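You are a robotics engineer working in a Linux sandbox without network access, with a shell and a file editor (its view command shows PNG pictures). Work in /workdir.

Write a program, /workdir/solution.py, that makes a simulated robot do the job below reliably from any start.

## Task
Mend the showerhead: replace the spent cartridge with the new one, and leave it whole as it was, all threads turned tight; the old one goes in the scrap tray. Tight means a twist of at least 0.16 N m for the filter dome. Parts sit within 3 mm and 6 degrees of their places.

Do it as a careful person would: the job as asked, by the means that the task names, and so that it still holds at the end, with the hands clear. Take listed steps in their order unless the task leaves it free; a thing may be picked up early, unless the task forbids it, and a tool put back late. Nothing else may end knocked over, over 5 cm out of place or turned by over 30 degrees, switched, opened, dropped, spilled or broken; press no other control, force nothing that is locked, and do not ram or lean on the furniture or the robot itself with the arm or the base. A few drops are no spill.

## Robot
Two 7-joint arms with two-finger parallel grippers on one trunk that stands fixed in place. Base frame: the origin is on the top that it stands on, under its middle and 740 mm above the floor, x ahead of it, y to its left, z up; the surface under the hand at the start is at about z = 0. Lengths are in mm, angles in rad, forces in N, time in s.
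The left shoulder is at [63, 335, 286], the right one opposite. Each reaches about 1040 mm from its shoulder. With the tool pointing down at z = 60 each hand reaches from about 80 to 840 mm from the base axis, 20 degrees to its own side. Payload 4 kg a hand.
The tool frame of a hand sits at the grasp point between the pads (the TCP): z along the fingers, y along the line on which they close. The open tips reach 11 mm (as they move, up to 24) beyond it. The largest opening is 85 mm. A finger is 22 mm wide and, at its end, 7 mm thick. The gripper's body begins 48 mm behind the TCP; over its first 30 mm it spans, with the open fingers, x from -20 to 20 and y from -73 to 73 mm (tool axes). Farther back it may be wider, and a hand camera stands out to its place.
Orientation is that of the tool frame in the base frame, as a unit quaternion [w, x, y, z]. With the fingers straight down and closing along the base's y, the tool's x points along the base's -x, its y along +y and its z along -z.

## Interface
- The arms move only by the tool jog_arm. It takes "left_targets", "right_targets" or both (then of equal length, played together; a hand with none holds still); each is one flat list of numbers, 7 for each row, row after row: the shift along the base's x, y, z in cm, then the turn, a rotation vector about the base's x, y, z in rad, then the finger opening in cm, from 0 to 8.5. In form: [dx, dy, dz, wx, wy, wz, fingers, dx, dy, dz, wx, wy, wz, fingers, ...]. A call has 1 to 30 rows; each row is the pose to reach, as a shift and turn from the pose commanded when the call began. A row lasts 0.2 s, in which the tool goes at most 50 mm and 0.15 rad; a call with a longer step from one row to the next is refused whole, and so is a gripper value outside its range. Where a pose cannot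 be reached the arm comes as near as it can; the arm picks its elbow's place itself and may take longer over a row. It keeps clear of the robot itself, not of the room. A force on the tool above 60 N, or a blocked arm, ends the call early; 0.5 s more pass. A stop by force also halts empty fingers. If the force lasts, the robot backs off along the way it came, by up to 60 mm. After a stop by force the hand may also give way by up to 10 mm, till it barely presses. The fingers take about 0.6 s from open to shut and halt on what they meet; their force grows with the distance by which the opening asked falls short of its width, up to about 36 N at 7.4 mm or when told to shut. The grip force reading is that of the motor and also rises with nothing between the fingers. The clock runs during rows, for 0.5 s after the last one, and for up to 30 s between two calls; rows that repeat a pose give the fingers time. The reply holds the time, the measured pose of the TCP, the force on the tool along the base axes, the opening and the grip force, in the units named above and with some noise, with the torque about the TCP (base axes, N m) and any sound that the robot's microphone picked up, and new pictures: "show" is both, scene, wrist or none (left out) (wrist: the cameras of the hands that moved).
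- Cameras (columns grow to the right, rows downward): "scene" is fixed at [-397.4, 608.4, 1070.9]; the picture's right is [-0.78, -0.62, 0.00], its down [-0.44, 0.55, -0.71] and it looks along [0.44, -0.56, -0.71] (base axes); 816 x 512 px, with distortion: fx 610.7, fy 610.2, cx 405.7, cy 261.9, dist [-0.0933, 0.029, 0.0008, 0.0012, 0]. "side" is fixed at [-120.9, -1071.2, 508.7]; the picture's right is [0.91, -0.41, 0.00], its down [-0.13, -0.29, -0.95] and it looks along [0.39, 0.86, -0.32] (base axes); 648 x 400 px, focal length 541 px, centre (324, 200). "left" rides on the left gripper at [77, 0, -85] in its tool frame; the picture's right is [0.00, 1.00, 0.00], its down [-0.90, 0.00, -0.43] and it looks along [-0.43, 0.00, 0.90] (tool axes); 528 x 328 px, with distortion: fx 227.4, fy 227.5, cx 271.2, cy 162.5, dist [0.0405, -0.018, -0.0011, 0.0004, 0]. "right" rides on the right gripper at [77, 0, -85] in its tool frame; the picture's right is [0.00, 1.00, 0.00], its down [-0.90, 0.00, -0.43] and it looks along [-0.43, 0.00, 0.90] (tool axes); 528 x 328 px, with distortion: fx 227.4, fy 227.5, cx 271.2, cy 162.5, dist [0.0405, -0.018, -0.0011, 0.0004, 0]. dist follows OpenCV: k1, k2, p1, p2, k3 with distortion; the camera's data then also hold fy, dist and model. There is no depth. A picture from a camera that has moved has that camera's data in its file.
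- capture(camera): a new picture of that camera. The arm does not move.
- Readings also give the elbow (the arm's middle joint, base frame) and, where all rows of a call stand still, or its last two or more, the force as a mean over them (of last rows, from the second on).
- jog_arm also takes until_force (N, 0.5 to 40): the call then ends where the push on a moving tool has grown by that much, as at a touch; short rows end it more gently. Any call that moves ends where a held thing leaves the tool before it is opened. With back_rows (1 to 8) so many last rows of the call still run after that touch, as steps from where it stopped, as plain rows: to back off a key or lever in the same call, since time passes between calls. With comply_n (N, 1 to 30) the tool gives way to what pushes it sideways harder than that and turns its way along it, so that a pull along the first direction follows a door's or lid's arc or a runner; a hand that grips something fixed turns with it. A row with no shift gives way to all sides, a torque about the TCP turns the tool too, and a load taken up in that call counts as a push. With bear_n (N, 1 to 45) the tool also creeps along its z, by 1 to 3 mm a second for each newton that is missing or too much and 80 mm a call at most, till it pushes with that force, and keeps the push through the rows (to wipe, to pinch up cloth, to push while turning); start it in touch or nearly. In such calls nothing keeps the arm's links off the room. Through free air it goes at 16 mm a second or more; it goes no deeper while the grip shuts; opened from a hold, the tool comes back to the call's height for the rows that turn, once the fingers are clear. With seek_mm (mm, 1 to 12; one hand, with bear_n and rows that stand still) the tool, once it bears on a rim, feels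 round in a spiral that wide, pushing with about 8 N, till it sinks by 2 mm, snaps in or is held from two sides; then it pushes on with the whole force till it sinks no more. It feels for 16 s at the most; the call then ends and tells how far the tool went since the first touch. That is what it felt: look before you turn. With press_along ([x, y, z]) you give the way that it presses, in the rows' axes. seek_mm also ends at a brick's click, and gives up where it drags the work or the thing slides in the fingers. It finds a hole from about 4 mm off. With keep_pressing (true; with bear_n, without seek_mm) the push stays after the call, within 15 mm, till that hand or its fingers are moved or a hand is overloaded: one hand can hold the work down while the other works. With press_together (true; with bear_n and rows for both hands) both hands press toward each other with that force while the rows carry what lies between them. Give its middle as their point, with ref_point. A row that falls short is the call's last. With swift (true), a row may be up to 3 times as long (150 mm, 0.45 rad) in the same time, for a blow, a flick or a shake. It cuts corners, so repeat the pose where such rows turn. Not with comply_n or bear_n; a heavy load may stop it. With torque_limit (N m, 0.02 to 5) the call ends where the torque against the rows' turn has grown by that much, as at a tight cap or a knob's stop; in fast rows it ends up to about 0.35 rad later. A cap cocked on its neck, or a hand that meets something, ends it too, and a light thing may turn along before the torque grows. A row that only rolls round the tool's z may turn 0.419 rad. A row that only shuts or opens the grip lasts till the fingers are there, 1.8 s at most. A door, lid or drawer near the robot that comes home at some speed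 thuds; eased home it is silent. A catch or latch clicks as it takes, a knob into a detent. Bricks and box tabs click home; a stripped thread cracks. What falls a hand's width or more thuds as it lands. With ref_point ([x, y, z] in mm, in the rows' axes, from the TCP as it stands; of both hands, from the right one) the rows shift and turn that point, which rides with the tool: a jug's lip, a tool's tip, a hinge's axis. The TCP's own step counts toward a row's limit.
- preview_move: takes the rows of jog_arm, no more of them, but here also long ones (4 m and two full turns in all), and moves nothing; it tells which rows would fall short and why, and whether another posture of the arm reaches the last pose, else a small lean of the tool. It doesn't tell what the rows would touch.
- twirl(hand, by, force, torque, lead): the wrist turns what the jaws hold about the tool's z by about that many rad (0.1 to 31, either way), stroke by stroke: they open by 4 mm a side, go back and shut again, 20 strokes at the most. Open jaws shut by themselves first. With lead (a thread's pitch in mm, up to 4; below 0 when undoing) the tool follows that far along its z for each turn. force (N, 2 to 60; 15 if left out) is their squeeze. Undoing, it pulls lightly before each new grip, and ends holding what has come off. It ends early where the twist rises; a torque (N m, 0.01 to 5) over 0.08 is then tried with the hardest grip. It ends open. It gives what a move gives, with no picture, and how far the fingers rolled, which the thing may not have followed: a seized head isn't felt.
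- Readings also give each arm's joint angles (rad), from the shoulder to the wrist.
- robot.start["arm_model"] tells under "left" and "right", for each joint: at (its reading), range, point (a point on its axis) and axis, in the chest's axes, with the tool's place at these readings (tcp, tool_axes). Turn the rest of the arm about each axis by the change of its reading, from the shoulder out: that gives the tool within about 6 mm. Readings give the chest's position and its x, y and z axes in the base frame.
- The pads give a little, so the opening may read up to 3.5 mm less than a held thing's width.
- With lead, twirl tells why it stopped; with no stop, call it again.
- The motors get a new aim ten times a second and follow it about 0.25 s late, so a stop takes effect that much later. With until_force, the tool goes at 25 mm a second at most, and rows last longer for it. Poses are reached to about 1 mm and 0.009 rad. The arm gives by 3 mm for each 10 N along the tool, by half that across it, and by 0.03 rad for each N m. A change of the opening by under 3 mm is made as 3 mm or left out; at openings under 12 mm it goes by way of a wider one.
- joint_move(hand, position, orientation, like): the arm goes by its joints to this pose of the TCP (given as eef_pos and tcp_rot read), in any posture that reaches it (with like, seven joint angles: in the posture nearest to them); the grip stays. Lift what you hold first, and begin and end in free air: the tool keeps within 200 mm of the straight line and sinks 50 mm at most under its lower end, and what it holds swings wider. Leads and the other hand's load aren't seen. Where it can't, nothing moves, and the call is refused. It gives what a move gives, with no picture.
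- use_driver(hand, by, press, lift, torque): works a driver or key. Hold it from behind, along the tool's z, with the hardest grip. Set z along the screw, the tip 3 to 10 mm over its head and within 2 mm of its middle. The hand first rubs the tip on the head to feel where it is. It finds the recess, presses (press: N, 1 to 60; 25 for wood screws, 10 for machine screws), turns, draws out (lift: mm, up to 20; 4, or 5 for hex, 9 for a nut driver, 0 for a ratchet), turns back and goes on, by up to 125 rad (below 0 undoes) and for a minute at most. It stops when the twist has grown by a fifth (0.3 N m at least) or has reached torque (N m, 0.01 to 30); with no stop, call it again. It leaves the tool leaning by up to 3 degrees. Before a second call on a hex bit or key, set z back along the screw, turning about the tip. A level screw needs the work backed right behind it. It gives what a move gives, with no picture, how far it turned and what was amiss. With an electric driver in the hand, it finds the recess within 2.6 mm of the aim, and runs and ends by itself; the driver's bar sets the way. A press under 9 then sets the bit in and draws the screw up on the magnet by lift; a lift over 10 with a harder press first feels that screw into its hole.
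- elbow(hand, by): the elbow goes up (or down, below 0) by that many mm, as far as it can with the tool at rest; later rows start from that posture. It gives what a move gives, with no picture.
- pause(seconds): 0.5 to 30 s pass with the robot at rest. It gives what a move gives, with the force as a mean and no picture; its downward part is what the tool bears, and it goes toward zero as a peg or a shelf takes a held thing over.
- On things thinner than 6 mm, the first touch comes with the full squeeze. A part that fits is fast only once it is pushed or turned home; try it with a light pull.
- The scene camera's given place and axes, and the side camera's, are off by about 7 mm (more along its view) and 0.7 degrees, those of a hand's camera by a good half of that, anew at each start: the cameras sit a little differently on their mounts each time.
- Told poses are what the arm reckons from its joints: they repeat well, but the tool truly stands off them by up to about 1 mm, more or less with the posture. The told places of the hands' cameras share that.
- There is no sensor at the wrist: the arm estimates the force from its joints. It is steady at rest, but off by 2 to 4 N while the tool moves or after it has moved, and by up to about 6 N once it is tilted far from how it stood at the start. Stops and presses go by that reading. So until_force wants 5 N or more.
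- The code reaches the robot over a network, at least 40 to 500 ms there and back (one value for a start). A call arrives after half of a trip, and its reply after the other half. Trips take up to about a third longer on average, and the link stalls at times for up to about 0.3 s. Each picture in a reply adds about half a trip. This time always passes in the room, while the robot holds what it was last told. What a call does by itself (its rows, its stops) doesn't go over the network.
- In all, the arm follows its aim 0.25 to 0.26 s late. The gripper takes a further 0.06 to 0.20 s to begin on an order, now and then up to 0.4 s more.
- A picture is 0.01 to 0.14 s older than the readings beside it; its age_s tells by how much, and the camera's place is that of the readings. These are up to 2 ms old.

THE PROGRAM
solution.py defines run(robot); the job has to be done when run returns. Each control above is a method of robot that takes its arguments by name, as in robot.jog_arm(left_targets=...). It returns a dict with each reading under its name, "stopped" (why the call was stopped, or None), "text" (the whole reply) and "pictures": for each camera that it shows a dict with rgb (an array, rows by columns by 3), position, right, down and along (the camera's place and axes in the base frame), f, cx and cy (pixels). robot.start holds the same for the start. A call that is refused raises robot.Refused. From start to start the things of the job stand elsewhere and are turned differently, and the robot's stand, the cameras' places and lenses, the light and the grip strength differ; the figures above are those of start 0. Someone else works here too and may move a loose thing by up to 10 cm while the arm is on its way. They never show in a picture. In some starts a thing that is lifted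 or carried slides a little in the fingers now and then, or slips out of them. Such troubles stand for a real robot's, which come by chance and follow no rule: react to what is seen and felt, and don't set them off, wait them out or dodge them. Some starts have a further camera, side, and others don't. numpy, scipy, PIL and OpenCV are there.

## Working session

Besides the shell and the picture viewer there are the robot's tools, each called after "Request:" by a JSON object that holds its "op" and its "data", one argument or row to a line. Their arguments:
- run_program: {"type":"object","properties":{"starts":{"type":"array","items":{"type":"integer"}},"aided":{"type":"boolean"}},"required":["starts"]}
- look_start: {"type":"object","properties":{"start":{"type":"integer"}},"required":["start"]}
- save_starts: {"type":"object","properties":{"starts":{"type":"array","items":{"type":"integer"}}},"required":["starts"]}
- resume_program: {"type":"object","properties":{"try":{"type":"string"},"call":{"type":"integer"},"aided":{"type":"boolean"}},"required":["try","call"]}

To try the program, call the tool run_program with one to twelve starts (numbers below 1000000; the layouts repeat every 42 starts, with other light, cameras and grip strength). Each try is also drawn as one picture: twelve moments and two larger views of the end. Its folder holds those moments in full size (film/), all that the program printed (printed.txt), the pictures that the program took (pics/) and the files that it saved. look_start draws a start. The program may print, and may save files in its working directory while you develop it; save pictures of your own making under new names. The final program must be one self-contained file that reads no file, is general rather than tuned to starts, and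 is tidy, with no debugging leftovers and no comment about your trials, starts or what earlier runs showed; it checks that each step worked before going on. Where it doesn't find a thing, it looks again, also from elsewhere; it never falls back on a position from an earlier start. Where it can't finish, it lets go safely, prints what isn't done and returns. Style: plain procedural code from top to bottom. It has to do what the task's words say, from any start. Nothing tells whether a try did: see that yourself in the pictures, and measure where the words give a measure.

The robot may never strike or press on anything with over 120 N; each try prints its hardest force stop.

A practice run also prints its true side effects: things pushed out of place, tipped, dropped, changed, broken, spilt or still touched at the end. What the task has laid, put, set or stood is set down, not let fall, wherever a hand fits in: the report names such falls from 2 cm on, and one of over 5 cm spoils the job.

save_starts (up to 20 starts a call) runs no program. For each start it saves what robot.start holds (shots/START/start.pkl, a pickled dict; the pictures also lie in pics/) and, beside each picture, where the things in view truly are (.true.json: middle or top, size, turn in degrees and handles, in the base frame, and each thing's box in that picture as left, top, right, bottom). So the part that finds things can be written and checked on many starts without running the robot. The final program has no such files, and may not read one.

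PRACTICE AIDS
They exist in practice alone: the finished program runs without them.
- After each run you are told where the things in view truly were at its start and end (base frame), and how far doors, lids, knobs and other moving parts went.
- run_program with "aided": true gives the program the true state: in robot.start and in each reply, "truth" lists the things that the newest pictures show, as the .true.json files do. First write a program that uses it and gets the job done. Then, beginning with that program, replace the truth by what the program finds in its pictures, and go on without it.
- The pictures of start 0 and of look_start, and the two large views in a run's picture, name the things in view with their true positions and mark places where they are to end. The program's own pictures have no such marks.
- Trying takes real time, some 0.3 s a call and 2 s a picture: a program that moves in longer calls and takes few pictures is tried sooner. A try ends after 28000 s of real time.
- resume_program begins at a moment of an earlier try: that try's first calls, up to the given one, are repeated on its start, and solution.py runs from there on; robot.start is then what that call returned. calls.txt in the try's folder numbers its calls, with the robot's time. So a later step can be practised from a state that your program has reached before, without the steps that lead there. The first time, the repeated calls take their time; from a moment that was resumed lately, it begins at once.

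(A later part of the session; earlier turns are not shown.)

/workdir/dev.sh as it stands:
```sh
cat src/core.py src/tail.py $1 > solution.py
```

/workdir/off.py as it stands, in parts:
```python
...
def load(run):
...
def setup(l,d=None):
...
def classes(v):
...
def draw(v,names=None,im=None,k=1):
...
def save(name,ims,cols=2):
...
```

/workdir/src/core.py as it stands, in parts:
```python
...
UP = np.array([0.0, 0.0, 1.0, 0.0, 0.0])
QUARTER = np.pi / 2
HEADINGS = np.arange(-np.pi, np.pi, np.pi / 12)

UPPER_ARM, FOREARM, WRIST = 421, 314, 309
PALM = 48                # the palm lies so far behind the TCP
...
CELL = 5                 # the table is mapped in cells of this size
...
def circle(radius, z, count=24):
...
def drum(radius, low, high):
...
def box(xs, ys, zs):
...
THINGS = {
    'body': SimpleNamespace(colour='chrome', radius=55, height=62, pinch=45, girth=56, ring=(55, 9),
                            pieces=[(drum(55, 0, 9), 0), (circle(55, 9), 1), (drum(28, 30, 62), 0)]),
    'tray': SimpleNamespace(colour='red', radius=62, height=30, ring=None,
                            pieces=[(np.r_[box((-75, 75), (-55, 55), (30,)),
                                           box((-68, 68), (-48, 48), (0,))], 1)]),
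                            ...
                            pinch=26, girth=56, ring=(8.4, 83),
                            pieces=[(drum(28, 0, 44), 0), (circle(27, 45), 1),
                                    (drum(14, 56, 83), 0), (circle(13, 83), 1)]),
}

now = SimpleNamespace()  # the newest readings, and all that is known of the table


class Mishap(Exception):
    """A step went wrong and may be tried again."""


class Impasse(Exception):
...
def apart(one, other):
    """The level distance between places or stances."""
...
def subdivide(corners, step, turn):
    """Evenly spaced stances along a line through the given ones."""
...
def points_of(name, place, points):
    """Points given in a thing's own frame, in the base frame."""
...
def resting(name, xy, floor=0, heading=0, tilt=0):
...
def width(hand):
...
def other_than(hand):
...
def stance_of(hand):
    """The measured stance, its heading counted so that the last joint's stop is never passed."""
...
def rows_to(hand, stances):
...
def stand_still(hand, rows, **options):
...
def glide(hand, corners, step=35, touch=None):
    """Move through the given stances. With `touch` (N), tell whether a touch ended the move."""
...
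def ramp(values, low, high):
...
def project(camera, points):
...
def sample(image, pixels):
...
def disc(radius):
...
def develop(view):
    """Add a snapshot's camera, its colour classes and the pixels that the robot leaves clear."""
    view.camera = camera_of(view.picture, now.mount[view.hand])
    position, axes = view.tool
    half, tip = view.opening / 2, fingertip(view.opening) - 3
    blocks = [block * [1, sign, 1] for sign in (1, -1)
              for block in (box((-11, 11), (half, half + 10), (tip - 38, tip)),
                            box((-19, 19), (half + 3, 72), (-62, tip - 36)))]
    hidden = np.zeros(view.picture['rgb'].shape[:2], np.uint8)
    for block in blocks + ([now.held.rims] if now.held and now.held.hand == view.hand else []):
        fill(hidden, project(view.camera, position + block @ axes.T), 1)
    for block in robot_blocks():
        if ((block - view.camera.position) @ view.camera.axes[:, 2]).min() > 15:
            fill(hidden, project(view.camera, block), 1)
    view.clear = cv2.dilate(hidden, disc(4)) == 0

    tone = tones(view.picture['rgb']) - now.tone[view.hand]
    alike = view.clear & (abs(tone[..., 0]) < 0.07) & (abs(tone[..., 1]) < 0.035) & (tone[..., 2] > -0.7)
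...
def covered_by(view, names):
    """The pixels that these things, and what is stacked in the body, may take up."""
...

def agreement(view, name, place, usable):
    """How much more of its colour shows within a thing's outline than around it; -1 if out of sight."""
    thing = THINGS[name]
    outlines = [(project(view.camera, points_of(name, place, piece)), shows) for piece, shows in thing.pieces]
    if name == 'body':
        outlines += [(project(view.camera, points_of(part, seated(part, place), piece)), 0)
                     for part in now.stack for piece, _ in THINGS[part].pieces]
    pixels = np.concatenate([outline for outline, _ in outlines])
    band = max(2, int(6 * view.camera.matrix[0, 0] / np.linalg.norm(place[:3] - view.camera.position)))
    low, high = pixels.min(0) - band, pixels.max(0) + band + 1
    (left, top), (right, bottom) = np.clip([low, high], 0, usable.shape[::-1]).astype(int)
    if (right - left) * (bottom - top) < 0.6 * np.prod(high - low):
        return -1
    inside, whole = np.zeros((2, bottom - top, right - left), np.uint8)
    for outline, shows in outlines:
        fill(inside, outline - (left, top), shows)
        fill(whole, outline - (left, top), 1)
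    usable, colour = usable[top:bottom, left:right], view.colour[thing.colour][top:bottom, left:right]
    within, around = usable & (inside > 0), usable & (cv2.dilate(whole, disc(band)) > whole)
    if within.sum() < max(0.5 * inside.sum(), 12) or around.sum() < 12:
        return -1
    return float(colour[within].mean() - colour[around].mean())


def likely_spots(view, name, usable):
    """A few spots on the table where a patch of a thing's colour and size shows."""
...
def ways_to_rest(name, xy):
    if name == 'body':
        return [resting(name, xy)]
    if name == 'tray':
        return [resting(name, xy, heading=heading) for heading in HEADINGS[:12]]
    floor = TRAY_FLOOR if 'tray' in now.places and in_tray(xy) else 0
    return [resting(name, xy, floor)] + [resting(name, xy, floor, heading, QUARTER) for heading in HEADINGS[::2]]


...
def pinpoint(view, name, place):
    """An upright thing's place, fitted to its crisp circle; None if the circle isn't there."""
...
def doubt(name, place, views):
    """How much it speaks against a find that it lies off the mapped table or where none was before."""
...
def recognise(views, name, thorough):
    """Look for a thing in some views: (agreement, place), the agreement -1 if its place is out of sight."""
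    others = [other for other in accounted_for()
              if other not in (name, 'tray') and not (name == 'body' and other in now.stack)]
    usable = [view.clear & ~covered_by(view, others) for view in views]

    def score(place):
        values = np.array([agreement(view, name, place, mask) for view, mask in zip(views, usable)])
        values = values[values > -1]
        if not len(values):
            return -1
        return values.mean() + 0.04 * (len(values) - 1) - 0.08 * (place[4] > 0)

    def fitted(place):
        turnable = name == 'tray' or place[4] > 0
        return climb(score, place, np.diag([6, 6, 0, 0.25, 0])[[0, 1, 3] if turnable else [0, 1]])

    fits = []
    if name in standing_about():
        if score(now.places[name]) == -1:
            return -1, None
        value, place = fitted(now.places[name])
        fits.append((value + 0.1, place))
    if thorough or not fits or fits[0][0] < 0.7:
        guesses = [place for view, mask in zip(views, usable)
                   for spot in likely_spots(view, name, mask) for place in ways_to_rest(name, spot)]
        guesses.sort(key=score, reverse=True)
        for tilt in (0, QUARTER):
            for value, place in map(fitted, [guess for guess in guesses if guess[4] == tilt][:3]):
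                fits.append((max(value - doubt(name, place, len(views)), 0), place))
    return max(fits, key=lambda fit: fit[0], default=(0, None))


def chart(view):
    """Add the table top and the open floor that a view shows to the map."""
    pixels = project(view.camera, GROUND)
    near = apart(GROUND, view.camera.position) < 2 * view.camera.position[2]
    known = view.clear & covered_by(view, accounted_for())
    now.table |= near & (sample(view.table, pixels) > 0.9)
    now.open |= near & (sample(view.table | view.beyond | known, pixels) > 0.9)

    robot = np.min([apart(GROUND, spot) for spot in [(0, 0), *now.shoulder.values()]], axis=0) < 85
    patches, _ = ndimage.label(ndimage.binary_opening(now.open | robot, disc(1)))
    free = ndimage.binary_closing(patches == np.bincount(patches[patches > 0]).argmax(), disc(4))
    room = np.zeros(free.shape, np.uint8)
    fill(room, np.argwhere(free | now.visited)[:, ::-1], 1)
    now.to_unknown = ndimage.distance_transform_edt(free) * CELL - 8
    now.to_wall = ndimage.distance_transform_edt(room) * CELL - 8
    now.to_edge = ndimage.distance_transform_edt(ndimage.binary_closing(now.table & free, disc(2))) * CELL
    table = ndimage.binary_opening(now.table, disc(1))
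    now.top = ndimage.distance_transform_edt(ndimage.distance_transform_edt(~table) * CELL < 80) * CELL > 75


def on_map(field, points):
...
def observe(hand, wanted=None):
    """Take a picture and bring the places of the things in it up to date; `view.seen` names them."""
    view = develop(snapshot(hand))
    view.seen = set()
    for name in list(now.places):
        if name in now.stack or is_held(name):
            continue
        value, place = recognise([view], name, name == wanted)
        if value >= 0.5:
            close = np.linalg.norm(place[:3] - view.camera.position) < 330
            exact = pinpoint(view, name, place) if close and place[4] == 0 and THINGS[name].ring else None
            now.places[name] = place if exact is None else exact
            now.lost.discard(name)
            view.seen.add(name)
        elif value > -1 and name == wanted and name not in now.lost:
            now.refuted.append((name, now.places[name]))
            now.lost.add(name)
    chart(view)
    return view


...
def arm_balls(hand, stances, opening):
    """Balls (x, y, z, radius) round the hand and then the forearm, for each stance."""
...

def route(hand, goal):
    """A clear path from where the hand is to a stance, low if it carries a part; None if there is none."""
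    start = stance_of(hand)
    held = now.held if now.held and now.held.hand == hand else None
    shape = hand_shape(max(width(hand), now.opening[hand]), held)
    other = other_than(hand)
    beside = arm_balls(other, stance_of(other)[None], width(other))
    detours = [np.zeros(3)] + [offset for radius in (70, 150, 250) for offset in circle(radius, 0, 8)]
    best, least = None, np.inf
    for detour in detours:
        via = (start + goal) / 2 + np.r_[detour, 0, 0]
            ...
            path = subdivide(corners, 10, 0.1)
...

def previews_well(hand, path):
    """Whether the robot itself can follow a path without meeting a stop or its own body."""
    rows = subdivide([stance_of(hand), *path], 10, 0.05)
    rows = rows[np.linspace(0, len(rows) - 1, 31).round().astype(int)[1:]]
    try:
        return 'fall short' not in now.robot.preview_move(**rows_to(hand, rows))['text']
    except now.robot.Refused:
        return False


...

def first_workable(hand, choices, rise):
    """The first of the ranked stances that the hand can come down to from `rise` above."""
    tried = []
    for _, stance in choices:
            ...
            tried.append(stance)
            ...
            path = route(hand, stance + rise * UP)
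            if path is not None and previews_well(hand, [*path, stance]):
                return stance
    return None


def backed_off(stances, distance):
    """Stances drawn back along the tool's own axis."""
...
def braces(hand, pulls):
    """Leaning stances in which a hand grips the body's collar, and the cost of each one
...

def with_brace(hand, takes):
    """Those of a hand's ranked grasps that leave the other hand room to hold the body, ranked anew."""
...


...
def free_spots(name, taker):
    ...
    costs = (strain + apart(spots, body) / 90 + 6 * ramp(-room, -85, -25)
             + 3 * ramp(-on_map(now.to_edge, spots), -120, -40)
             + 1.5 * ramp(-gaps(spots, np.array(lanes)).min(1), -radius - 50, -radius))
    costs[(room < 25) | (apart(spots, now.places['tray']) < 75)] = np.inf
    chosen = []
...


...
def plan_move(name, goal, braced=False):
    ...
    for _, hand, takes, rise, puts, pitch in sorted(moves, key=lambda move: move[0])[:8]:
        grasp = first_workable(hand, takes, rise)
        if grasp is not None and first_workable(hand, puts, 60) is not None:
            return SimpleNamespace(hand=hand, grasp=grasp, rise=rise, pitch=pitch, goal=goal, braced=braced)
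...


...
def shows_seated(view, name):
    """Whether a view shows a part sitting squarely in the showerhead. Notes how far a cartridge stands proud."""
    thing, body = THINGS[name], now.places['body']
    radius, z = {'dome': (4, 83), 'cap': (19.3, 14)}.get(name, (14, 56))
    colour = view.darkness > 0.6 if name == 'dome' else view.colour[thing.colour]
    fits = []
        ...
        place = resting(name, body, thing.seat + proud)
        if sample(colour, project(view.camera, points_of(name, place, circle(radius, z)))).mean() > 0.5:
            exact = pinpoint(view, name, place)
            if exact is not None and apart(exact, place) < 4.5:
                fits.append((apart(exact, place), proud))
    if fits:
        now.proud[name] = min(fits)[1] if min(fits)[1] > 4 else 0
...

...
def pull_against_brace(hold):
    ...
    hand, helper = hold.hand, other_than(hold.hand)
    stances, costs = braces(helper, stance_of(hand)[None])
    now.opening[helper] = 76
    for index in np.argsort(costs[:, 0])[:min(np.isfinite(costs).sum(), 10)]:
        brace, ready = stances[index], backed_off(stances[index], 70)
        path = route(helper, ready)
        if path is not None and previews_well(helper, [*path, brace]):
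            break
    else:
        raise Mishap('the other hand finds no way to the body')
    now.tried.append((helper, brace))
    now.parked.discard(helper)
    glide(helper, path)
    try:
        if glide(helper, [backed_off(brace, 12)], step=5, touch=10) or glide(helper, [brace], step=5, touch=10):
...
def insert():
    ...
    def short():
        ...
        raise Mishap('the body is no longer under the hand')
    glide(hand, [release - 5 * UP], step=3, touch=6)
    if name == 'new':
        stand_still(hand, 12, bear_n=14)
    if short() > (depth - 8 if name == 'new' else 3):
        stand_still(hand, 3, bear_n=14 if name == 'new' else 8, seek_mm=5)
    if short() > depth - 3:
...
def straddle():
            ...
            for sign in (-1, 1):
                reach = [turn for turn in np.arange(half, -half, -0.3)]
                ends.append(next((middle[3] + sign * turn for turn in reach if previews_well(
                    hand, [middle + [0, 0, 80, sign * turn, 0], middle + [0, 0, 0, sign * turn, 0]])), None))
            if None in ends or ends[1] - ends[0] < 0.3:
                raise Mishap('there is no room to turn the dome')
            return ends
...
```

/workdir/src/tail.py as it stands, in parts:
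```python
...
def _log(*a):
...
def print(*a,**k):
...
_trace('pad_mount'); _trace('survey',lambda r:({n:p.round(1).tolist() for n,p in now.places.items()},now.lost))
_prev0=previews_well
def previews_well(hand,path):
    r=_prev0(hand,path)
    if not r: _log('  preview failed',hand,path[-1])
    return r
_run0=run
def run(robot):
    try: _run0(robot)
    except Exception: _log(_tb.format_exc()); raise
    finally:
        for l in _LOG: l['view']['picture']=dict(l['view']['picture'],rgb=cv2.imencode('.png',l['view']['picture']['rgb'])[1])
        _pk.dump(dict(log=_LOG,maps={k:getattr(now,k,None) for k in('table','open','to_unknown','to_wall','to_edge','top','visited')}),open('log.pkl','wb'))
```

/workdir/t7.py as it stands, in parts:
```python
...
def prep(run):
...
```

```bash
cd /workdir && cp src/core.py src/core_v2.py && python - <<'E'
import re
p='src/core.py'; s=open(p).read()
def rep(a,b,n=1):
    global s
    assert s.count(a)==n,(s.count(a),a)
    s=s.replace(a,b)

# --- lying dome, inverted cap
rep("""                            pieces=[(drum(28, 0, 44), 0), (circle(27, 45), 1),
                                    (drum(14, 56, 83), 0), (circle(13, 83), 1)]),
}
""","""                            pieces=[(drum(28, 0, 44), 0), (circle(27, 45), 1),
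                                    (drum(14, 56, 83), 0), (circle(13, 83), 1)]),
}
# How a thing looks when it is tipped over by so much, where that differs.
TIPPED_OVER = {
    ('dome', QUARTER): [(drum(28, 0, 48), 0), (drum(19, 0, 45) - [10, 0, 0], 1),
                        (drum(6, 48, 68), 1), (drum(12, 68, 83), 1)],
    ('cap', QUARTER): [(drum(20.5, 0, 14), 1)],
    ('cap', np.pi): [(drum(20.5, 0, 14), 1), (circle(11, 0), 0)],
}
""")
rep("""    outlines = [(project(view.camera, points_of(name, place, piece)), shows) for piece, shows in thing.pieces]
""","""    if apart(place, view.camera.position) > 2.2 * (view.camera.position[2] - place[2]):
        return -1
    outlines = [(project(view.camera, points_of(name, place, piece)), shows)
                for piece, shows in TIPPED_OVER.get((name, place[4]), thing.pieces)]
""")
rep("""    return [resting(name, xy, floor)] + [resting(name, xy, floor, heading, QUARTER) for heading in HEADINGS[::2]]
""","""    return ([resting(name, xy, floor, 0, tilt) for tilt in ((0, np.pi) if name == 'cap' else (0,))]
            + [resting(name, xy, floor, heading, QUARTER) for heading in HEADINGS[::2]])
""")
rep("""    usable = [view.clear & ~covered_by(view, others) for view in views]
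""","""    colour = THINGS[name].colour
    usable = [view.clear & ~(covered_by(view, others) & (view.colour[colour] < 0.5 if colour in VIVID else True))
              for view in views]
""")
rep("""QUARTER = np.pi / 2
""","""QUARTER = np.pi / 2
VIVID = ('blue', 'brown', 'red')
""")
rep("turnable = name == 'tray' or place[4] > 0","turnable = name == 'tray' or place[4] == QUARTER")
rep("""        for tilt in (0, QUARTER):
            for value, place in map(fitted, [guess for guess in guesses if guess[4] == tilt][:3]):
                fits.append((max(value - doubt(name, place, len(views)), 0), place))
""","""        for tilt in (0, QUARTER, np.pi):
            for value, place in map(fitted, [guess for guess in guesses if guess[4] == tilt][:3]):
                fits.append((max(value - doubt(name, place, len(views)) - 0.25 * (not thorough), 0), place))
""")
rep("if thorough or not fits or fits[0][0] < 0.7:","if thorough or not fits or fits[0][0] < 0.6:")
rep("""    now.to_edge = ndimage.distance_transform_edt(ndimage.binary_closing(now.table & free, disc(2))) * CELL
    table = ndimage.binary_opening(now.table, disc(1))
    now.top = ndimage.distance_transform_edt(ndimage.distance_transform_edt(~table) * CELL < 80) * CELL > 75
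""","""    table = ndimage.binary_opening(now.table, disc(1))
    now.top = ndimage.distance_transform_edt(ndimage.distance_transform_edt(~table) * CELL < 80) * CELL > 75
    now.to_edge = ndimage.distance_transform_edt(now.top & free) * CELL
""")
# --- seated check
rep("""    radius, z = {'dome': (4, 83), 'cap': (19.3, 14)}.get(name, (14, 56))
""","""    radii, z = {'dome': ([4], 83), 'cap': ([18.5, 19.3, 20], 14)}.get(name, ([14], 56))
""")
rep("""        if sample(colour, project(view.camera, points_of(name, place, circle(radius, z)))).mean() > 0.5:
            exact = pinpoint(view, name, place)
            if exact is not None and apart(exact, place) < 4.5:
                fits.append((apart(exact, place), proud))
""","""        exact = pinpoint(view, name, place)
        if exact is not None and apart(exact, place) < 4.5:
            top = points_of(name, exact, np.array([circle(radius, z) for radius in radii]))
            if sample(colour, project(view.camera, top)).max(0).mean() > 0.4:
                fits.append((apart(exact, place), proud))
""")
# --- two-arm planning
rep('''def route(hand, goal):
    """A clear path from where the hand is to a stance, low if it carries a part; None if there is none."""
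''','''def route(hand, goal, other_at=None):
    """A clear path from where the hand is to a stance, low if it carries a part; None if there is none."""
''')
rep("beside = arm_balls(other, stance_of(other)[None], width(other))","beside = arm_balls(other, (stance_of(other) if other_at is None else other_at)[None], width(other))")
rep('''def previews_well(hand, path):
    """Whether the robot itself can follow a path without meeting a stop or its own body."""
    rows = subdivide([stance_of(hand), *path], 10, 0.05)
    rows = rows[np.linspace(0, len(rows) - 1, 31).round().astype(int)[1:]]
    try:
        return 'fall short' not in now.robot.preview_move(**rows_to(hand, rows))['text']
''','''def previews_well(paths):
    """Whether the hands can follow their paths, one after the other, without meeting a stop or the robot."""
    targets = {}
    for turn, (hand, path) in enumerate(paths.items()):
        rows = subdivide([stance_of(hand), *path], 10, 0.05)
        progress = np.clip(np.linspace(0, len(paths), 31)[1:] - turn, 0, 1)
        targets.update(rows_to(hand, rows[np.round(progress * (len(rows) - 1)).astype(int)]))
    try:
        return 'fall short' not in now.robot.preview_move(**targets)['text']
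''')
rep("previews_well(hand, path):\n                glide","previews_well({hand: path}):\n                glide")
rep('''def first_workable(hand, choices, rise):
    """The first of the ranked stances that the hand can come down to from `rise` above."""
''','''def first_workable(hand, choices, rise, braced=False):
    """The first of the ranked stances that the hand can come down to from `rise` above."""
''')
rep("""            if path is not None and previews_well(hand, [*path, stance]):
                return stance
""","""            if path is not None and previews_well({hand: [*path, stance]}):
                if not braced or way_to_brace(hand, [*path, stance]):
                    return stance
""")
rep('''def with_brace(hand, takes):''','''def way_to_brace(hand, lead):
    """The other hand's path to a hold on the body, once this hand has followed its own path to the cartridge."""
    helper = other_than(hand)
    stances, costs = braces(helper, lead[-1][None])
    for index in np.argsort(costs[:, 0])[:min(np.isfinite(costs).sum(), 6)]:
        path = route(helper, backed_off(stances[index], 70), lead[-1])
        if path is not None and previews_well({hand: lead, helper: [*path, stances[index]]}):
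            return [*path, stances[index]]
    return None


def with_brace(hand, takes):''')
rep("grasp = first_workable(hand, takes, rise)\n        if grasp is not None and","grasp = first_workable(hand, takes, rise, braced)\n        if grasp is not None and")
rep("""    stances, costs = braces(helper, stance_of(hand)[None])
    now.opening[helper] = 76
    for index in np.argsort(costs[:, 0])[:min(np.isfinite(costs).sum(), 10)]:
        brace, ready = stances[index], backed_off(stances[index], 70)
        path = route(helper, ready)
        if path is not None and previews_well(helper, [*path, brace]):
            break
    else:
        raise Mishap('the other hand finds no way to the body')
    now.tried.append((helper, brace))
    now.parked.discard(helper)
    glide(helper, path)
""","""    way = way_to_brace(hand, [stance_of(hand)])
    if way is None:
        raise Mishap('the other hand finds no way to the body')
    ready, brace = way[-2:]
    now.tried.append((helper, brace))
    now.parked.discard(helper)
    now.opening[helper] = 76
    glide(helper, way[:-1])
""")
rep("""                reach = [turn for turn in np.arange(half, -half, -0.3)]
                ends.append(next((middle[3] + sign * turn for turn in reach if previews_well(
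                    hand, [middle + [0, 0, 80, sign * turn, 0], middle + [0, 0, 0, sign * turn, 0]])), None))
            if None in ends or ends[1] - ends[0] < 0.3:
""","""                for turn in np.arange(half, -half, -0.3):
                    end = middle + [0, 0, 0, sign * turn, 0]
                    if previews_well({hand: [end + 80 * UP, end]}):
                        ends.append(end[3])
                        break
            if len(ends) < 2 or ends[1] - ends[0] < 0.3:
""")
# --- parking spots keep the brace lanes free
rep("""             + 3 * ramp(-on_map(now.to_edge, spots), -120, -40)
""","""             + 3 * ramp(-on_map(now.to_edge, spots), -120, -40)
             + 2 * ('spent' in now.stack) * ramp(-apart(spots, body), -200, -150)
""")
# --- insert must feel the seat
rep("""    glide(hand, [release - 5 * UP], step=3, touch=6)
    if name == 'new':
        stand_still(hand, 12, bear_n=14)
    if short() > (depth - 8 if name == 'new' else 3):
""","""    if not glide(hand, [release - 7 * UP], step=3, touch=6):
        raise Mishap(f'the {name} finds no seat')
    if name == 'new':
        stand_still(hand, 12, bear_n=14)
    if short() > (3 if name == 'cap' else depth - 8):
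""")
open(p,'w').write(s)
p='src/tail.py'; s=open(p).read()
rep("""_prev0=previews_well
def previews_well(hand,path):
    r=_prev0(hand,path)
    if not r: _log('  preview failed',hand,path[-1])
    return r
""","""_prev0=previews_well
def previews_well(paths):
    class _R:
        Refused=now.robot.Refused
        def preview_move(self,**k):
            self.text='refused'; r=robot.preview_move(**k); self.text=r['text']; return r
    robot=now.robot; now.robot=spy=_R()
    try: r=_prev0(paths)
    finally: now.robot=robot
    if not r: _log('  preview failed',{h:p[-1].round(2).tolist() for h,p in paths.items()},spy.text[:260].replace('\\n',' | '))
    return r
""")
open(p,'w').write(s)
E
cat > t13.py <<'E'
from off import *
d=load('024_start48')
for i in (20,21,22,23,25,26,27,34,35):
    l=d['log'][i]; v=setup(l,d); C.develop(v); now.stack=['spent','cap']; now.lost={'dome'}; now.refuted=[]
    print(i,*C.recognise([v],'dome',True),l['truth']['dome']['centre'],l['truth']['dome']['yaw'],C.shows_seated(v,'cap'))
E
python t13.py; python bench.py '024_*' 022_start49 021_start52
```

```text
20 0.649338960647583 [  44.  -156.    41.5    0.     0. ] [67.0, -161.0, 28.0] 74.0 True
21 0.7116210460662842 [  26.   -155.75   41.5     0.      0.  ] [67.0, -161.0, 28.0] 74.0 True
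22 0.6066742968559266 [  25.75 -153.25   28.     -3.3     1.57] [67.0, -161.0, 28.0] 74.0 False
23 0.704669041633606 [  63.75 -162.5    28.     -0.27    1.57] [67.0, -161.0, 28.0] 74.0 True
25 0.8336713910102844 [517.75 530.    41.5    0.     0.  ] [67.0, -161.0, 28.0] 74.0 False
26 0.7411676049232483 [  52.25 -157.     41.5     0.      0.  ] [67.0, -161.0, 28.0] 74.0 False
27 0.7675610613822937 [  21.75 -150.75   28.      2.9     1.57] [67.0, -161.0, 28.0] 74.0 False
34 0.6391686201095581 [  46.5  -162.25   41.5     0.      0.  ] [67.0, -161.0, 28.0] 74.0 False
35 0.215575647354126 [ 409.5 -424.    41.5    0.     0. ] [67.0, -161.0, 28.0] 74.0 False
body 188 wanted 81 true pct [0.73 0.88 0.98] any [0.64 0.82 0.97] false [0.   0.33 0.59] pin err [0.13 0.72 3.22 4.31]
   low: 024_46#37 0.73 024_46#45 0.81 024_46#11 0.83 | off: 024_44#38 1.07 e8 t0 024_48#35 1.02 e8 t0 024_48#29 1.01 e6 t0 022_49#36 0.95 e6 t0
   false: 021_52#28 0.59 [ 16. 235.] 021_52#29 0.58 [ 15. 229.] 024_48#22 0.29 [575.   4.] 024_44#27 0.28 [ 126. -116.] 024_48#35 0.26 [397. -55.]
tray 188 wanted 5 true pct [1.07 1.07 1.07] any [0.95 1.   1.03] false [0. 0. 0.] pin err [-1. -1. -1. -1.]
   low: 021_52#24 1.07 024_44#29 1.07 024_44#28 1.07 | off: 022_49#6 1.04 e10 t0 022_49#9 1.04 e10 t0 024_44#12 1.04 e8 t0 024_46#11 1.04 e8 t0
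   false:
new 125 wanted 8 true pct [0.86 0.88 1.04] any [0.75 0.85 0.99] false [0.32 0.52 0.6 ] pin err [-0.5   0.76  1.14  1.24]
   low: 024_44#8 0.86 021_52#26 0.93 022_49#26 1.01 | off: 024_48#35 0.94 e8 t0 024_44#12 0.90 e5 t0 024_44#19 0.91 e3 t0 024_43#22 1.03 e3 t0
   false: 024_48#26 0.60 [  84. -165.] 024_48#20 0.55 [  24. -166.] 024_46#12 0.42 [345.  -0.] 024_48#35 0.42 [ 374. -127.] 024_48#15 0.41 [530.   2.]
spent 80 wanted 5 true pct [0.83 0.84 0.95] any [0.72 0.74 0.93] false [0.42 0.7  0.7 ] pin err [0.33 0.44 1.17 1.18]
   low: 024_46#40 0.83 021_52#25 0.88 022_49#25 0.95 | off: 022_49#36 0.83 e7 t0 022_49#41 0.81 e6 t0 024_44#36 0.97 e6 t0 022_49#35 0.79 e6 t0
   false: 021_52#25 0.70 [-62. 138.] 022_49#33 0.70 [260. 590.] 022_49#35 0.60 [ 78. 442.] 021_52#33 0.60 [ -60. -215.] 021_52#27 0.56 [ -59. -186.]
cap 89 wanted 11 true pct [0.79 0.8  0.86] any [0.79 0.79 0.87] false [0. 0. 0.] pin err [-0.35  0.55  1.08  1.21]
   low: 024_46#47 0.79 024_46#22 0.80 024_43#33 0.85 | off: 021_52#29 0.79 e3 t0 024_44#36 0.93 e3 t0 024_44#37 0.92 e2 t0 021_52#21 0.83 e2 t0
   false:
dome 120 wanted 12 true pct [0.98 0.99 1.04] any [0.91 0.91 1.03] false [0.76 0.96 0.97] pin err [0.24 0.54 0.95 1.14]
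   low: 021_52#15 0.98 021_52#37 1.01 021_52#39 1.01 | off: 024_43#16 1.08 e6 t0 024_46#17 1.03 e6 t0 024_44#44 1.01 e5 t0 024_46#54 0.92 e5 t0
   false: 024_46#51 0.97 [-26. 197.] 024_46#46 0.97 [-20. 187.] 021_52#31 0.90 [ -5. 140.] 022_49#20 0.89 [578. 302.] 024_44#43 0.85 [-142.  152.]
```

```bash
cd /workdir && cat > t14.py <<'E'
from off import *
d=load('024_start48'); ims=[]
place=np.array([67,-161,28,np.radians(74-90),np.pi/2])
for i in (21,22,23,26,27,34):
    l=d['log'][i]; v=setup(l,d); C.develop(v); k=4
    c=C.project(v.camera,place[:3]).astype(int); pair=[]
    for src in (v.picture['rgb'],(v.colour['chrome'][...,None]*np.ones(3)*200).astype(np.uint8)):
        im=cv2.resize(src,None,fx=k,fy=k,interpolation=cv2.INTER_CUBIC)
        for piece,sh in C.TIPPED_OVER['dome',C.QUARTER]:
            px=(C.project(v.camera,C.points_of('dome',place,piece))+.5)*k-.5
            cv2.polylines(im,[cv2.convexHull(np.round(px).astype(np.int32))],True,(0,255,0) if sh>0 else (255,0,0),1)
        im=cv2.copyMakeBorder(im,260,260,260,260,0)[c[1]*k+40:c[1]*k+480,c[0]*k+40:c[0]*k+480]; pair.append(cv2.resize(im,(300,300),interpolation=cv2.INTER_AREA))
    ims+=pair
    print(i,C.agreement(v,'dome',place,v.clear))
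save('a',ims,4)
E
python t14.py
```

```text
21 0.6686767339706421
22 0.7526478171348572
23 0.7460904717445374
26 0.9300556182861328
27 0.740326464176178
34 0.6022453904151917
```

View /workdir/v/a.png

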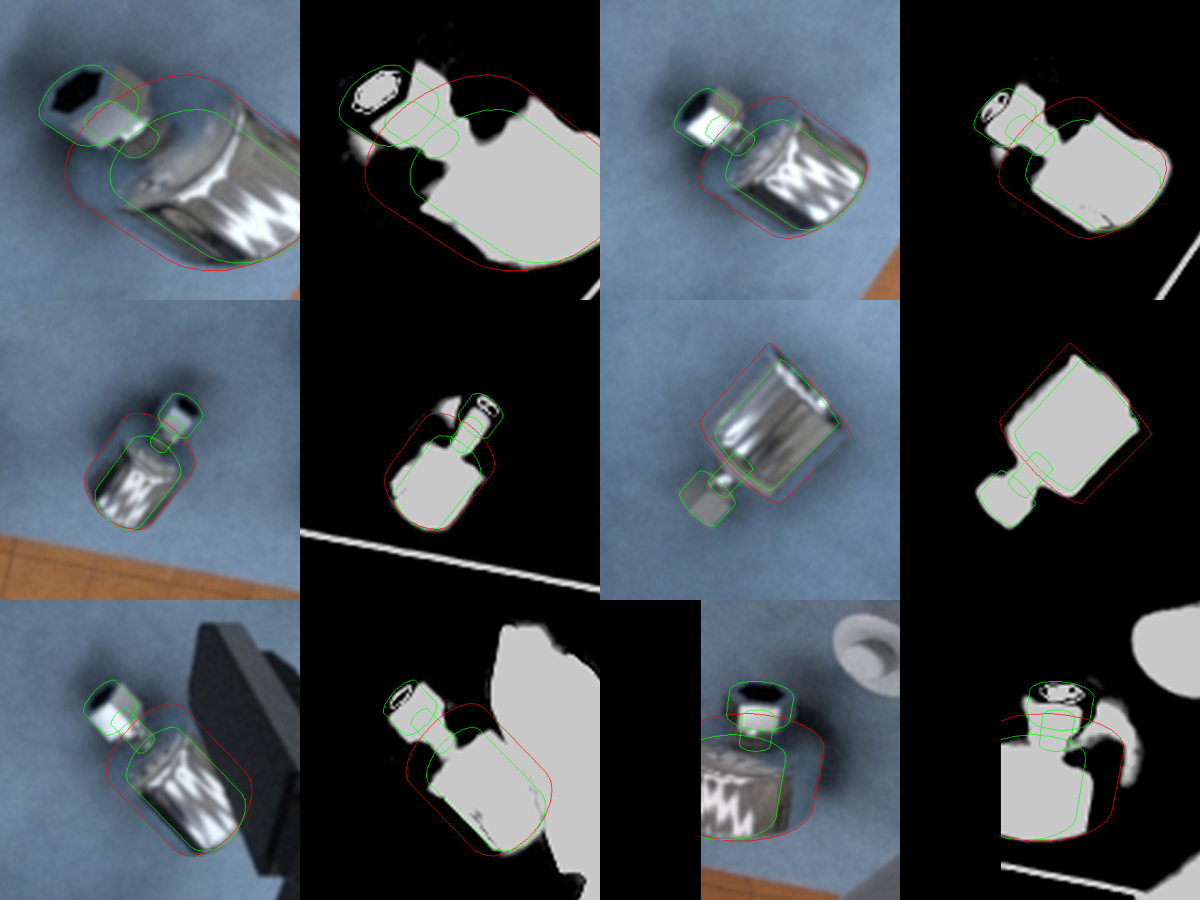

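```bash
cd /workdir && cat > ed.py <<'E'
class Ed:
    def __init__(s,p='/workdir/src/core.py'): s.p=p; s.s=open(p).read()
    def __call__(s,a,b,n=1):
        assert s.s.count(a)==n,(s.s.count(a),a); s.s=s.s.replace(a,b)
    def between(s,a,b,new):
        assert s.s.count(a)==1,(s.s.count(a),a); i=s.s.index(a); j=s.s.index(b,i+1); s.s=s.s[:i]+new+s.s[j:]
    def save(s): open(s.p,'w').write(s.s)
E
python - <<'E'
from ed import Ed
rep=Ed()
rep.between("# How a thing looks when it is tipped","now = SimpleNamespace()","""# How a thing looks at a given tilt, where that is not as its pieces say. A lying thing's -x is up.
LOOKS = {
    ('dome', 0): [(circle(27, 45), 1), (drum(14, 56, 83), 0), (circle(13, 83), 1)],
    ('dome', QUARTER): [(circle(28, 0), 0), (drum(22, 44, 52), 0), (drum(13, 68, 83), 0), (drum(6, 52, 68), 1),
                        (drum(28, 0, 44)[drum(28, 0, 44)[:, 0] < -19], 1), (box((-10,), (-9, 9), (68, 83)), 1)],
    ('cap', QUARTER): [(drum(20.5, 0, 14), 1)],
    ('cap', np.pi): [(drum(20.5, 0, 14), 1), (circle(11, 0), 0)],
}

""")
rep("TIPPED_OVER","LOOKS")
rep("""            + [resting(name, xy, floor, heading, QUARTER) for heading in HEADINGS[::2]])
""","""            + [resting(name, xy + offset, floor, np.arctan2(offset[1], offset[0]), QUARTER)
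               for offset in circle(20 if name == 'dome' else 3, 0, 12)])
""")
rep.save()
E
python t13.py; python bench.py '024_*' 022_start49 021_start52 | tail -3
```

```text
20 0.6104032826423645 [  67.32 -161.5    28.     -0.4     1.57] [67.0, -161.0, 28.0] 74.0 True
21 0.5350673627853394 [  26.68 -149.5    28.      2.81    1.57] [67.0, -161.0, 28.0] 74.0 True
22 0.7484202218055725 [  65.25 -163.     28.     -0.31    1.57] [67.0, -161.0, 28.0] 74.0 False
23 0.7405335140228272 [  68.32 -159.     28.     -0.18    1.57] [67.0, -161.0, 28.0] 74.0 True
25 0.7076865863800049 [103.68 537.75  28.     2.62   1.57] [67.0, -161.0, 28.0] 74.0 False
26 0.829689486026764 [  67.75 -161.5    28.     -0.25    1.57] [67.0, -161.0, 28.0] 74.0 False
27 0.7954482865333558 [  63.82 -161.5    28.     -0.27    1.57] [67.0, -161.0, 28.0] 74.0 False
34 0.732334954738617 [  66.5  -160.75   28.     -0.25    1.57] [67.0, -161.0, 28.0] 74.0 False
35 0.2013059806823731 [ 540.75 -431.68   28.      1.27    1.57] [67.0, -161.0, 28.0] 74.0 False
dome 120 wanted 12 true pct [0.94 0.95 1.  ] any [0.8  0.81 0.97] false [0.87 0.92 0.92] pin err [0.34 0.61 1.04 1.17]
   low: 021_52#15 0.94 021_52#37 0.96 021_52#39 0.97 | off: 022_49#33 0.96 e2 t0 022_49#28 0.98 e2 t0 022_49#30 0.97 e2 t0 022_49#35 0.97 e2 t0
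   false: 024_44#38 0.92 [-142.  105.] 024_44#42 0.92 [-137.   25.] 024_44#43 0.92 [-137.  140.] 024_46#45 0.92 [-10. 184.] 024_46#46 0.92 [-25. 208.]
```

```bash
cd /workdir && cat > t15.py <<'E'
from off import *
# show false candidates: run#idx:name ...
ims=[]
for a in sys.argv[1:]:
    run,rest=a.split('#'); i,n=rest.split(':'); d=load(run); l=d['log'][int(i)]; v=setup(l,d); C.develop(v)
    T=l['truth']
    if n in T and T[n]['tilt']<3 and n not in now.stack: now.places[n]=np.r_[T[n]['centre'],0,0]
    if n in now.places and n not in now.lost: v.clear=v.clear&~cv2.dilate(C.covered_by(v,[n]).astype(np.uint8),C.disc(4)).astype(bool)
    now.lost.add(n); b,q=C.recognise([v],n,True); print(a,b,q); now.places[n]=q; now.stack=[x for x in now.stack if x!=n]
    ims+=[draw(v,[n]),draw(v,[n],classes(v))]
save('a',[cv2.resize(i,None,fx=.62,fy=.62,interpolation=cv2.INTER_AREA) for i in ims],4)
E
python t15.py 024_start44#38:dome 024_start46#45:dome 024_start48#25:dome 022_start49#20:dome 021_start52#25:spent 022_start49#33:spent
```

```text
024_start44#38:dome 0.92 [-142.32  105.     28.     -2.62    1.57]
024_start46#45:dome 0.92 [-10.   184.    28.     1.82   1.57]
024_start48#25:dome 0.7076865863800049 [103.68 537.75  28.     2.62   1.57]
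022_start49#20:dome 0.8158373665809632 [589.25 282.68  28.    -1.27   1.57]
021_start52#25:spent 0.6354321670532227 [-62.5  144.    20.5    2.07   1.57]
022_start49#33:spent 0.6998597383499146 [260.   590.25  33.     0.     0.  ]
```

View /workdir/v/a.png

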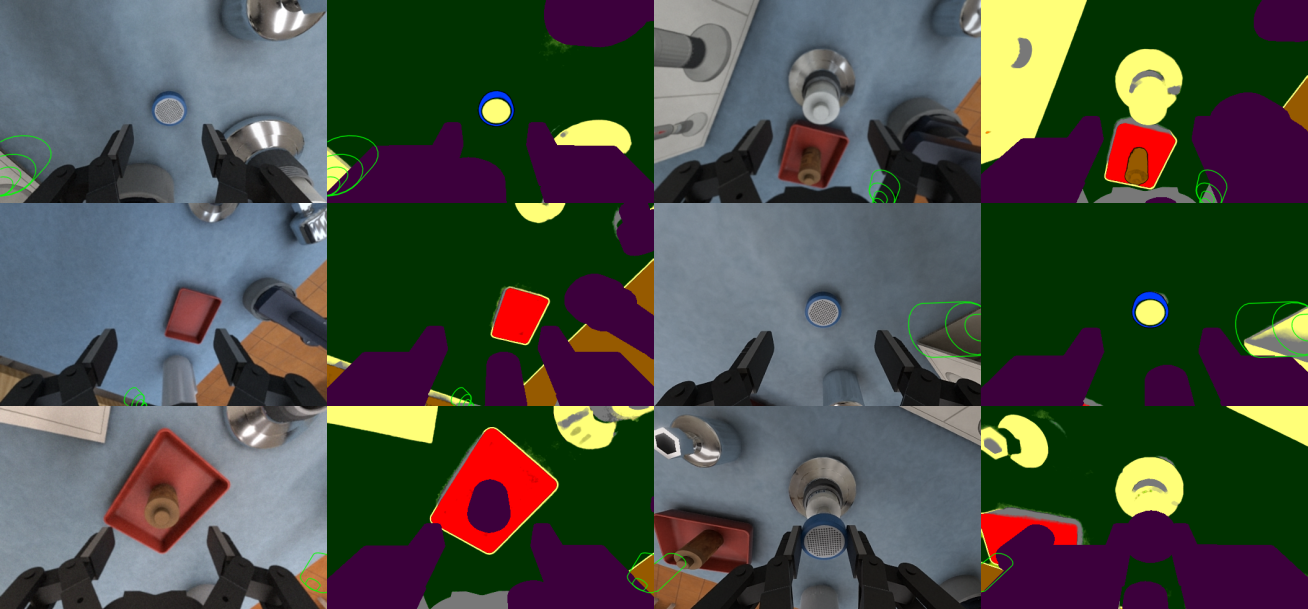

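```bash
cd /workdir && python - <<'E'
from ed import Ed
rep=Ed()
rep('''def agreement(view, name, place, usable):
    """How much more of its colour shows within a thing's outline than around it; -1 if out of sight."""
''','''def agreement(view, name, place, usable, caution):
    """How much more of its colour shows within a thing's outline than around it; -1 if out of sight.

    With `caution`, the share of the outline that cannot be seen counts against it.
    """
''')
rep("""    if (right - left) * (bottom - top) < 0.6 * np.prod(high - low):
        return -1
""","""    in_frame = (right - left) * (bottom - top) / np.prod(high - low)
    if in_frame < 0.6:
        return -1
""")
rep("""    within, around = usable & (inside > 0), usable & (cv2.dilate(whole, disc(band)) > whole)
    if within.sum() < max(0.5 * inside.sum(), 12) or around.sum() < 12:
        return -1
    return float(colour[within].mean() - colour[around].mean())
""","""    wider = cv2.dilate(whole, disc(band))
    within, around = usable & (inside > 0), usable & (wider > whole)
    if within.sum() < max(0.5 * inside.sum(), 12) or around.sum() < 12:
        return -1
    unseen = 1 - in_frame * usable[wider > 0].mean()
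    return max(float(colour[within].mean() - colour[around].mean() - caution * unseen), -0.9)
""")
rep("""    def score(place):
        values = np.array([agreement(view, name, place, mask) for view, mask in zip(views, usable)])
""","""    def score(place, caution=0):
        values = np.array([agreement(view, name, place, mask, caution) for view, mask in zip(views, usable)])
""")
rep("""        guesses.sort(key=score, reverse=True)
""","""        guesses.sort(key=lambda place: -score(place, 1))
""")
rep("""            for value, place in map(fitted, [guess for guess in guesses if guess[4] == tilt][:3]):
                fits.append((max(value - doubt(name, place, len(views)) - 0.25 * (not thorough), 0), place))
""","""            for _, place in map(fitted, [guess for guess in guesses if guess[4] == tilt][:3]):
                value = score(place, 1.0 / len(views)) - doubt(name, place, len(views)) - 0.2 * (not thorough)
                fits.append((max(value, 0), place))
""")
rep("""    hidden = np.zeros(view.picture['rgb'].shape[:2], np.uint8)
""","""    blocks.append(box((-20, 20), (-40, 40), (-62, -PALM)))
    hidden = np.zeros(view.picture['rgb'].shape[:2], np.uint8)
""")
rep.save()
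E
python t13.py; python bench.py '024_*' 022_start49 021_start52 022_start5[14] 022_start42; python t7.py | awk -F'|' '{print}' | head -30
```

```text
20 0.3846689020753224 [  36.75 -150.75   28.      3.02    1.57] [67.0, -161.0, 28.0] 74.0 True
21 0.7598297495406089 [  63.57 -164.25   28.     -0.3     1.57] [67.0, -161.0, 28.0] 74.0 True
22 0.7506619980123793 [  65.25 -163.     28.     -0.31    1.57] [67.0, -161.0, 28.0] 74.0 False
23 0.7496736378377221 [  68.   -158.75   28.     -0.19    1.57] [67.0, -161.0, 28.0] 74.0 True
25 0.390230083705072 [528.32 531.    28.     0.52   1.57] [67.0, -161.0, 28.0] 74.0 False
26 0.8130399885752685 [  67.75 -161.5    28.     -0.25    1.57] [67.0, -161.0, 28.0] 74.0 False
27 0.5299953255289047 [  63.82 -161.5    28.     -0.27    1.57] [67.0, -161.0, 28.0] 74.0 False
34 0.5271367494316962 [  66.5  -160.75   28.     -0.25    1.57] [67.0, -161.0, 28.0] 74.0 False
35 0.2061044126191111 [ 429.82 -437.     28.     -0.27    1.57] [67.0, -161.0, 28.0] 74.0 False
body 306 wanted 110 true pct [0.73 0.89 0.98] any [0.64 0.84 0.98] false [0.   0.   0.23] pin err [0.18 0.95 3.54 4.33]
   low: 024_46#37 0.73 024_46#45 0.81 024_46#11 0.83 | off: 024_44#38 1.07 e8 t0 024_48#35 1.02 e8 t0 022_49#36 0.95 e6 t0 024_48#29 1.07 e5 t0
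   false: 024_48#35 0.23 [397. -55.] 024_48#24 0.14 [567.  12.] 024_46#9 0.04 [434. 140.] 024_43#10 0.00 [ -70. -465.]
tray 329 wanted 13 true pct [0.48 0.5  1.06] any [0.48 0.65 1.04] false [0. 0. 0.] pin err [-1. -1. -1. -1.]
   low: 022_54#30 0.48 022_51#64 0.51 022_54#31 0.60 | off: 022_49#6 1.04 e10 t0 022_49#9 1.04 e10 t0 022_51#35 1.07 e9 t0 024_46#6 1.07 e9 t0
   false:
new 250 wanted 25 true pct [0.86 0.94 0.99] any [0.69 0.86 0.98] false [0.21 0.48 0.53] pin err [0.12 0.7  1.2  1.31]
   low: 024_44#8 0.86 021_52#26 0.93 022_42#27 0.97 | off: 024_48#35 0.94 e8 t0 022_51#27 0.69 e6 t0 022_54#28 0.93 e5 t0 024_44#12 0.90 e5 t0
   false: 022_54#25 0.53 [ 214. -245.] 022_51#57 0.50 [ 211. -550.] 022_54#31 0.49 [ 208. -316.] 022_51#62 0.47 [ -78. -119.] 022_54#26 0.46 [ 218. -241.]
spent 143 wanted 10 true pct [0.83 0.85 0.99] any [0.72 0.74 0.96] false [0.06 0.22 0.3 ] pin err [-1.    0.43  1.18  1.18]
   low: 024_46#40 0.83 021_52#25 0.88 022_51#27 0.89 | off: 022_49#36 0.85 e13 t0 024_46#57 0.97 e7 t0 024_46#51 0.97 e7 t0 022_49#41 0.81 e6 t0
   false: 022_42#26 0.30 [-49. 338.] 022_51#70 0.23 [ 354. -939.] 022_49#41 0.20 [266. 612.] 024_44#30 0.18 [ 312. -340.] 022_54#29 0.16 [-115.  130.]
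cap 198 wanted 14 true pct [0.79 0.8  0.9 ] any [0.29 0.6  0.86] false [0.  0.  0.5] pin err [-0.15  0.59  1.06  1.21]
   low: 024_46#47 0.79 024_46#22 0.80 024_43#33 0.84 | off: 022_51#22 0.89 e4 t0 022_51#36 0.90 e4 t0 022_51#45 0.90 e4 t0 022_51#54 0.89 e4 t0
   false: 022_54#28 0.50 [ 488. -311.]
dome 241 wanted 15 true pct [0.94 0.96 1.  ] any [0.72 0.89 0.98] false [0.44 0.61 0.65] pin err [0.26 0.64 1.01 1.17]
   low: 021_52#15 0.94 021_52#37 0.96 021_52#39 0.97 | off: 022_54#30 0.99 e4 t0 022_54#33 0.95 e4 t0 022_42#16 0.99 e3 t0 022_42#21 0.93 e3 t0
   false: 022_51#62 0.65 [ -41. -132.] 022_51#24 0.63 [ -31. -134.] 022_51#50 0.62 [ -26. -134.] 022_51#53 0.61 [ -26. -134.] 022_51#38 0.60 [ -25. -137.]
021_start52 | tray 0.92 e1 t0 | body 0.85 e2 t0 | new 0.75 e3 t0
022_start42 | tray 0.95 ? | body 0.98 e2 t0 | new 0.84 e2 t0
022_start43 | tray 0.96 e1 t0 | body 0.95 e2 t0 | new 0.84 e3 t0
022_start44 | tray 0.91 e4 t0 | body 0.91 e2 t0 | new 0.77 e7 t0
022_start45 | tray 0.97 e1 t0 | body 0.95 e4 t0 | new 0.91 e2 t0
022_start46 | tray 0.96 e1 t0 | body 0.90 e2 t0 | new 0.89 e1 t0
022_start47 | tray 0.89 e2 t0 | body 0.89 e2 t0 | new 0.72 e1 t0
022_start48 | tray 0.92 e3 t0 | body 0.96 e1 t0 | new 0.81 e1 t0
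022_start49 | tray 0.93 e0 t0 | body 0.79 e2 t0 | new 0.75 e2 t0
022_start50 | tray 0.99 e2 t0 | body 0.90 e2 t0 | new 0.84 e3 t0
022_start51 | tray 1.03 e1 t0 | body 0.96 e3 t0 | new 0.82 e1 t0
022_start54 | tray 0.92 e1 t0 | body 0.77 e8 t0 | new 0.75 e2 t0
023_start53 | tray 0.92 e1 t0 | body 0.92 e1 t0 | new 0.80 e3 t0
023_start55 | tray 0.96 e2 t0 | body 0.90 e2 t0 | new 0.78 e2 t0
023_start56 | tray 1.01 e2 t0 | body 0.91 e2 t0 | new 0.71 e5 t0
023_start57 | tray 1.02 e2 t0 | body 0.93 e1 t0 | new 0.76 e3 t0
023_start58 | tray 1.03 e2 t0 | body 0.96 e1 t0 | new 0.82 e2 t0
023_start59 | tray 1.06 e1 t0 | body 0.92 e2 t0 | new 0.91 e1 t0
023_start60 | tray 0.83 e1 t0 | body 0.86 e1 t0 | new 0.43 e219 t0
023_start61 | tray 1.01 e1 t0 | body 0.85 e2 t0 | new 0.89 e2 t0
023_start62 | tray 0.98 e1 t0 | body 1.00 e1 t0 | new 0.88 e1 t0
023_start63 | tray 0.92 e1 t0 | body 0.92 e2 t0 | new 0.83 e3 t0
023_start64 | tray 0.96 e2 t0 | body 0.91 e2 t0 | new 0.81 e1 t0
023_start65 | tray 1.00 e2 t0 | body 0.79 e5 t0 | new 0.70 e5 t0
```

```bash
cd /workdir && cat > t16.py <<'E'
from t7 import *
run=sys.argv[1]; d=load(run); L=d['log']; prep(run)
truth={}
for l in L[:6]: truth.update(l['truth'])
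now.places['new']=p=np.r_[truth['new']['centre'],0,0]; print(p,now.places['body'], C.doubt('new',p,6))
ims=[]
for l in L[:6]:
    v=C.develop(NS(**l['view'])); m=v.clear&~C.covered_by(v,['body']+now.stack)
    print(C.agreement(v,'new',p,m,0),C.agreement(v,'new',p,m,1),[s[:2] for s in C.likely_spots(v,'new',m)])
    if C.agreement(v,'new',p,m,0)>-1: ims+=[draw(v,['new']),draw(v,['new'],classes(v))]
save('a',ims,2)
E
python t16.py 023_start60
```

```text
[ 100. -228.   33.    0.    0.] [144.75 -49.25  31.     0.     0.  ] 0.0
-1 -1 [array([490., 555.]), array([425., 560.]), array([ 555., -440.]), array([ 305., -165.]), array([ 520., -400.])]
0.5444610118865967 0.4783346033545862 [array([  90., -235.]), array([560., 555.]), array([655., 380.]), array([185., 545.]), array([ 315., -140.])]
0.37869971990585327 0.09446802866932646 [array([ 440., -440.]), array([  90., -235.]), array([ 450., -475.]), array([ 310., -165.]), array([ 595., -325.])]
0.6407361626625061 0.6500286488548908 [array([  95., -215.]), array([ 650., -235.]), array([ 655., -675.]), array([ 310., -185.]), array([ 450., -235.])]
0.4413127899169922 0.4387525990892799 [array([  75., -215.]), array([ 315., -180.]), array([ 450., -230.]), array([  10., -760.]), array([   0., -790.])]
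-1 -1 [array([ 540., -150.]), array([ 650., -680.]), array([ 595., -130.]), array([ 540., -770.]), array([ 375., -210.])]
```

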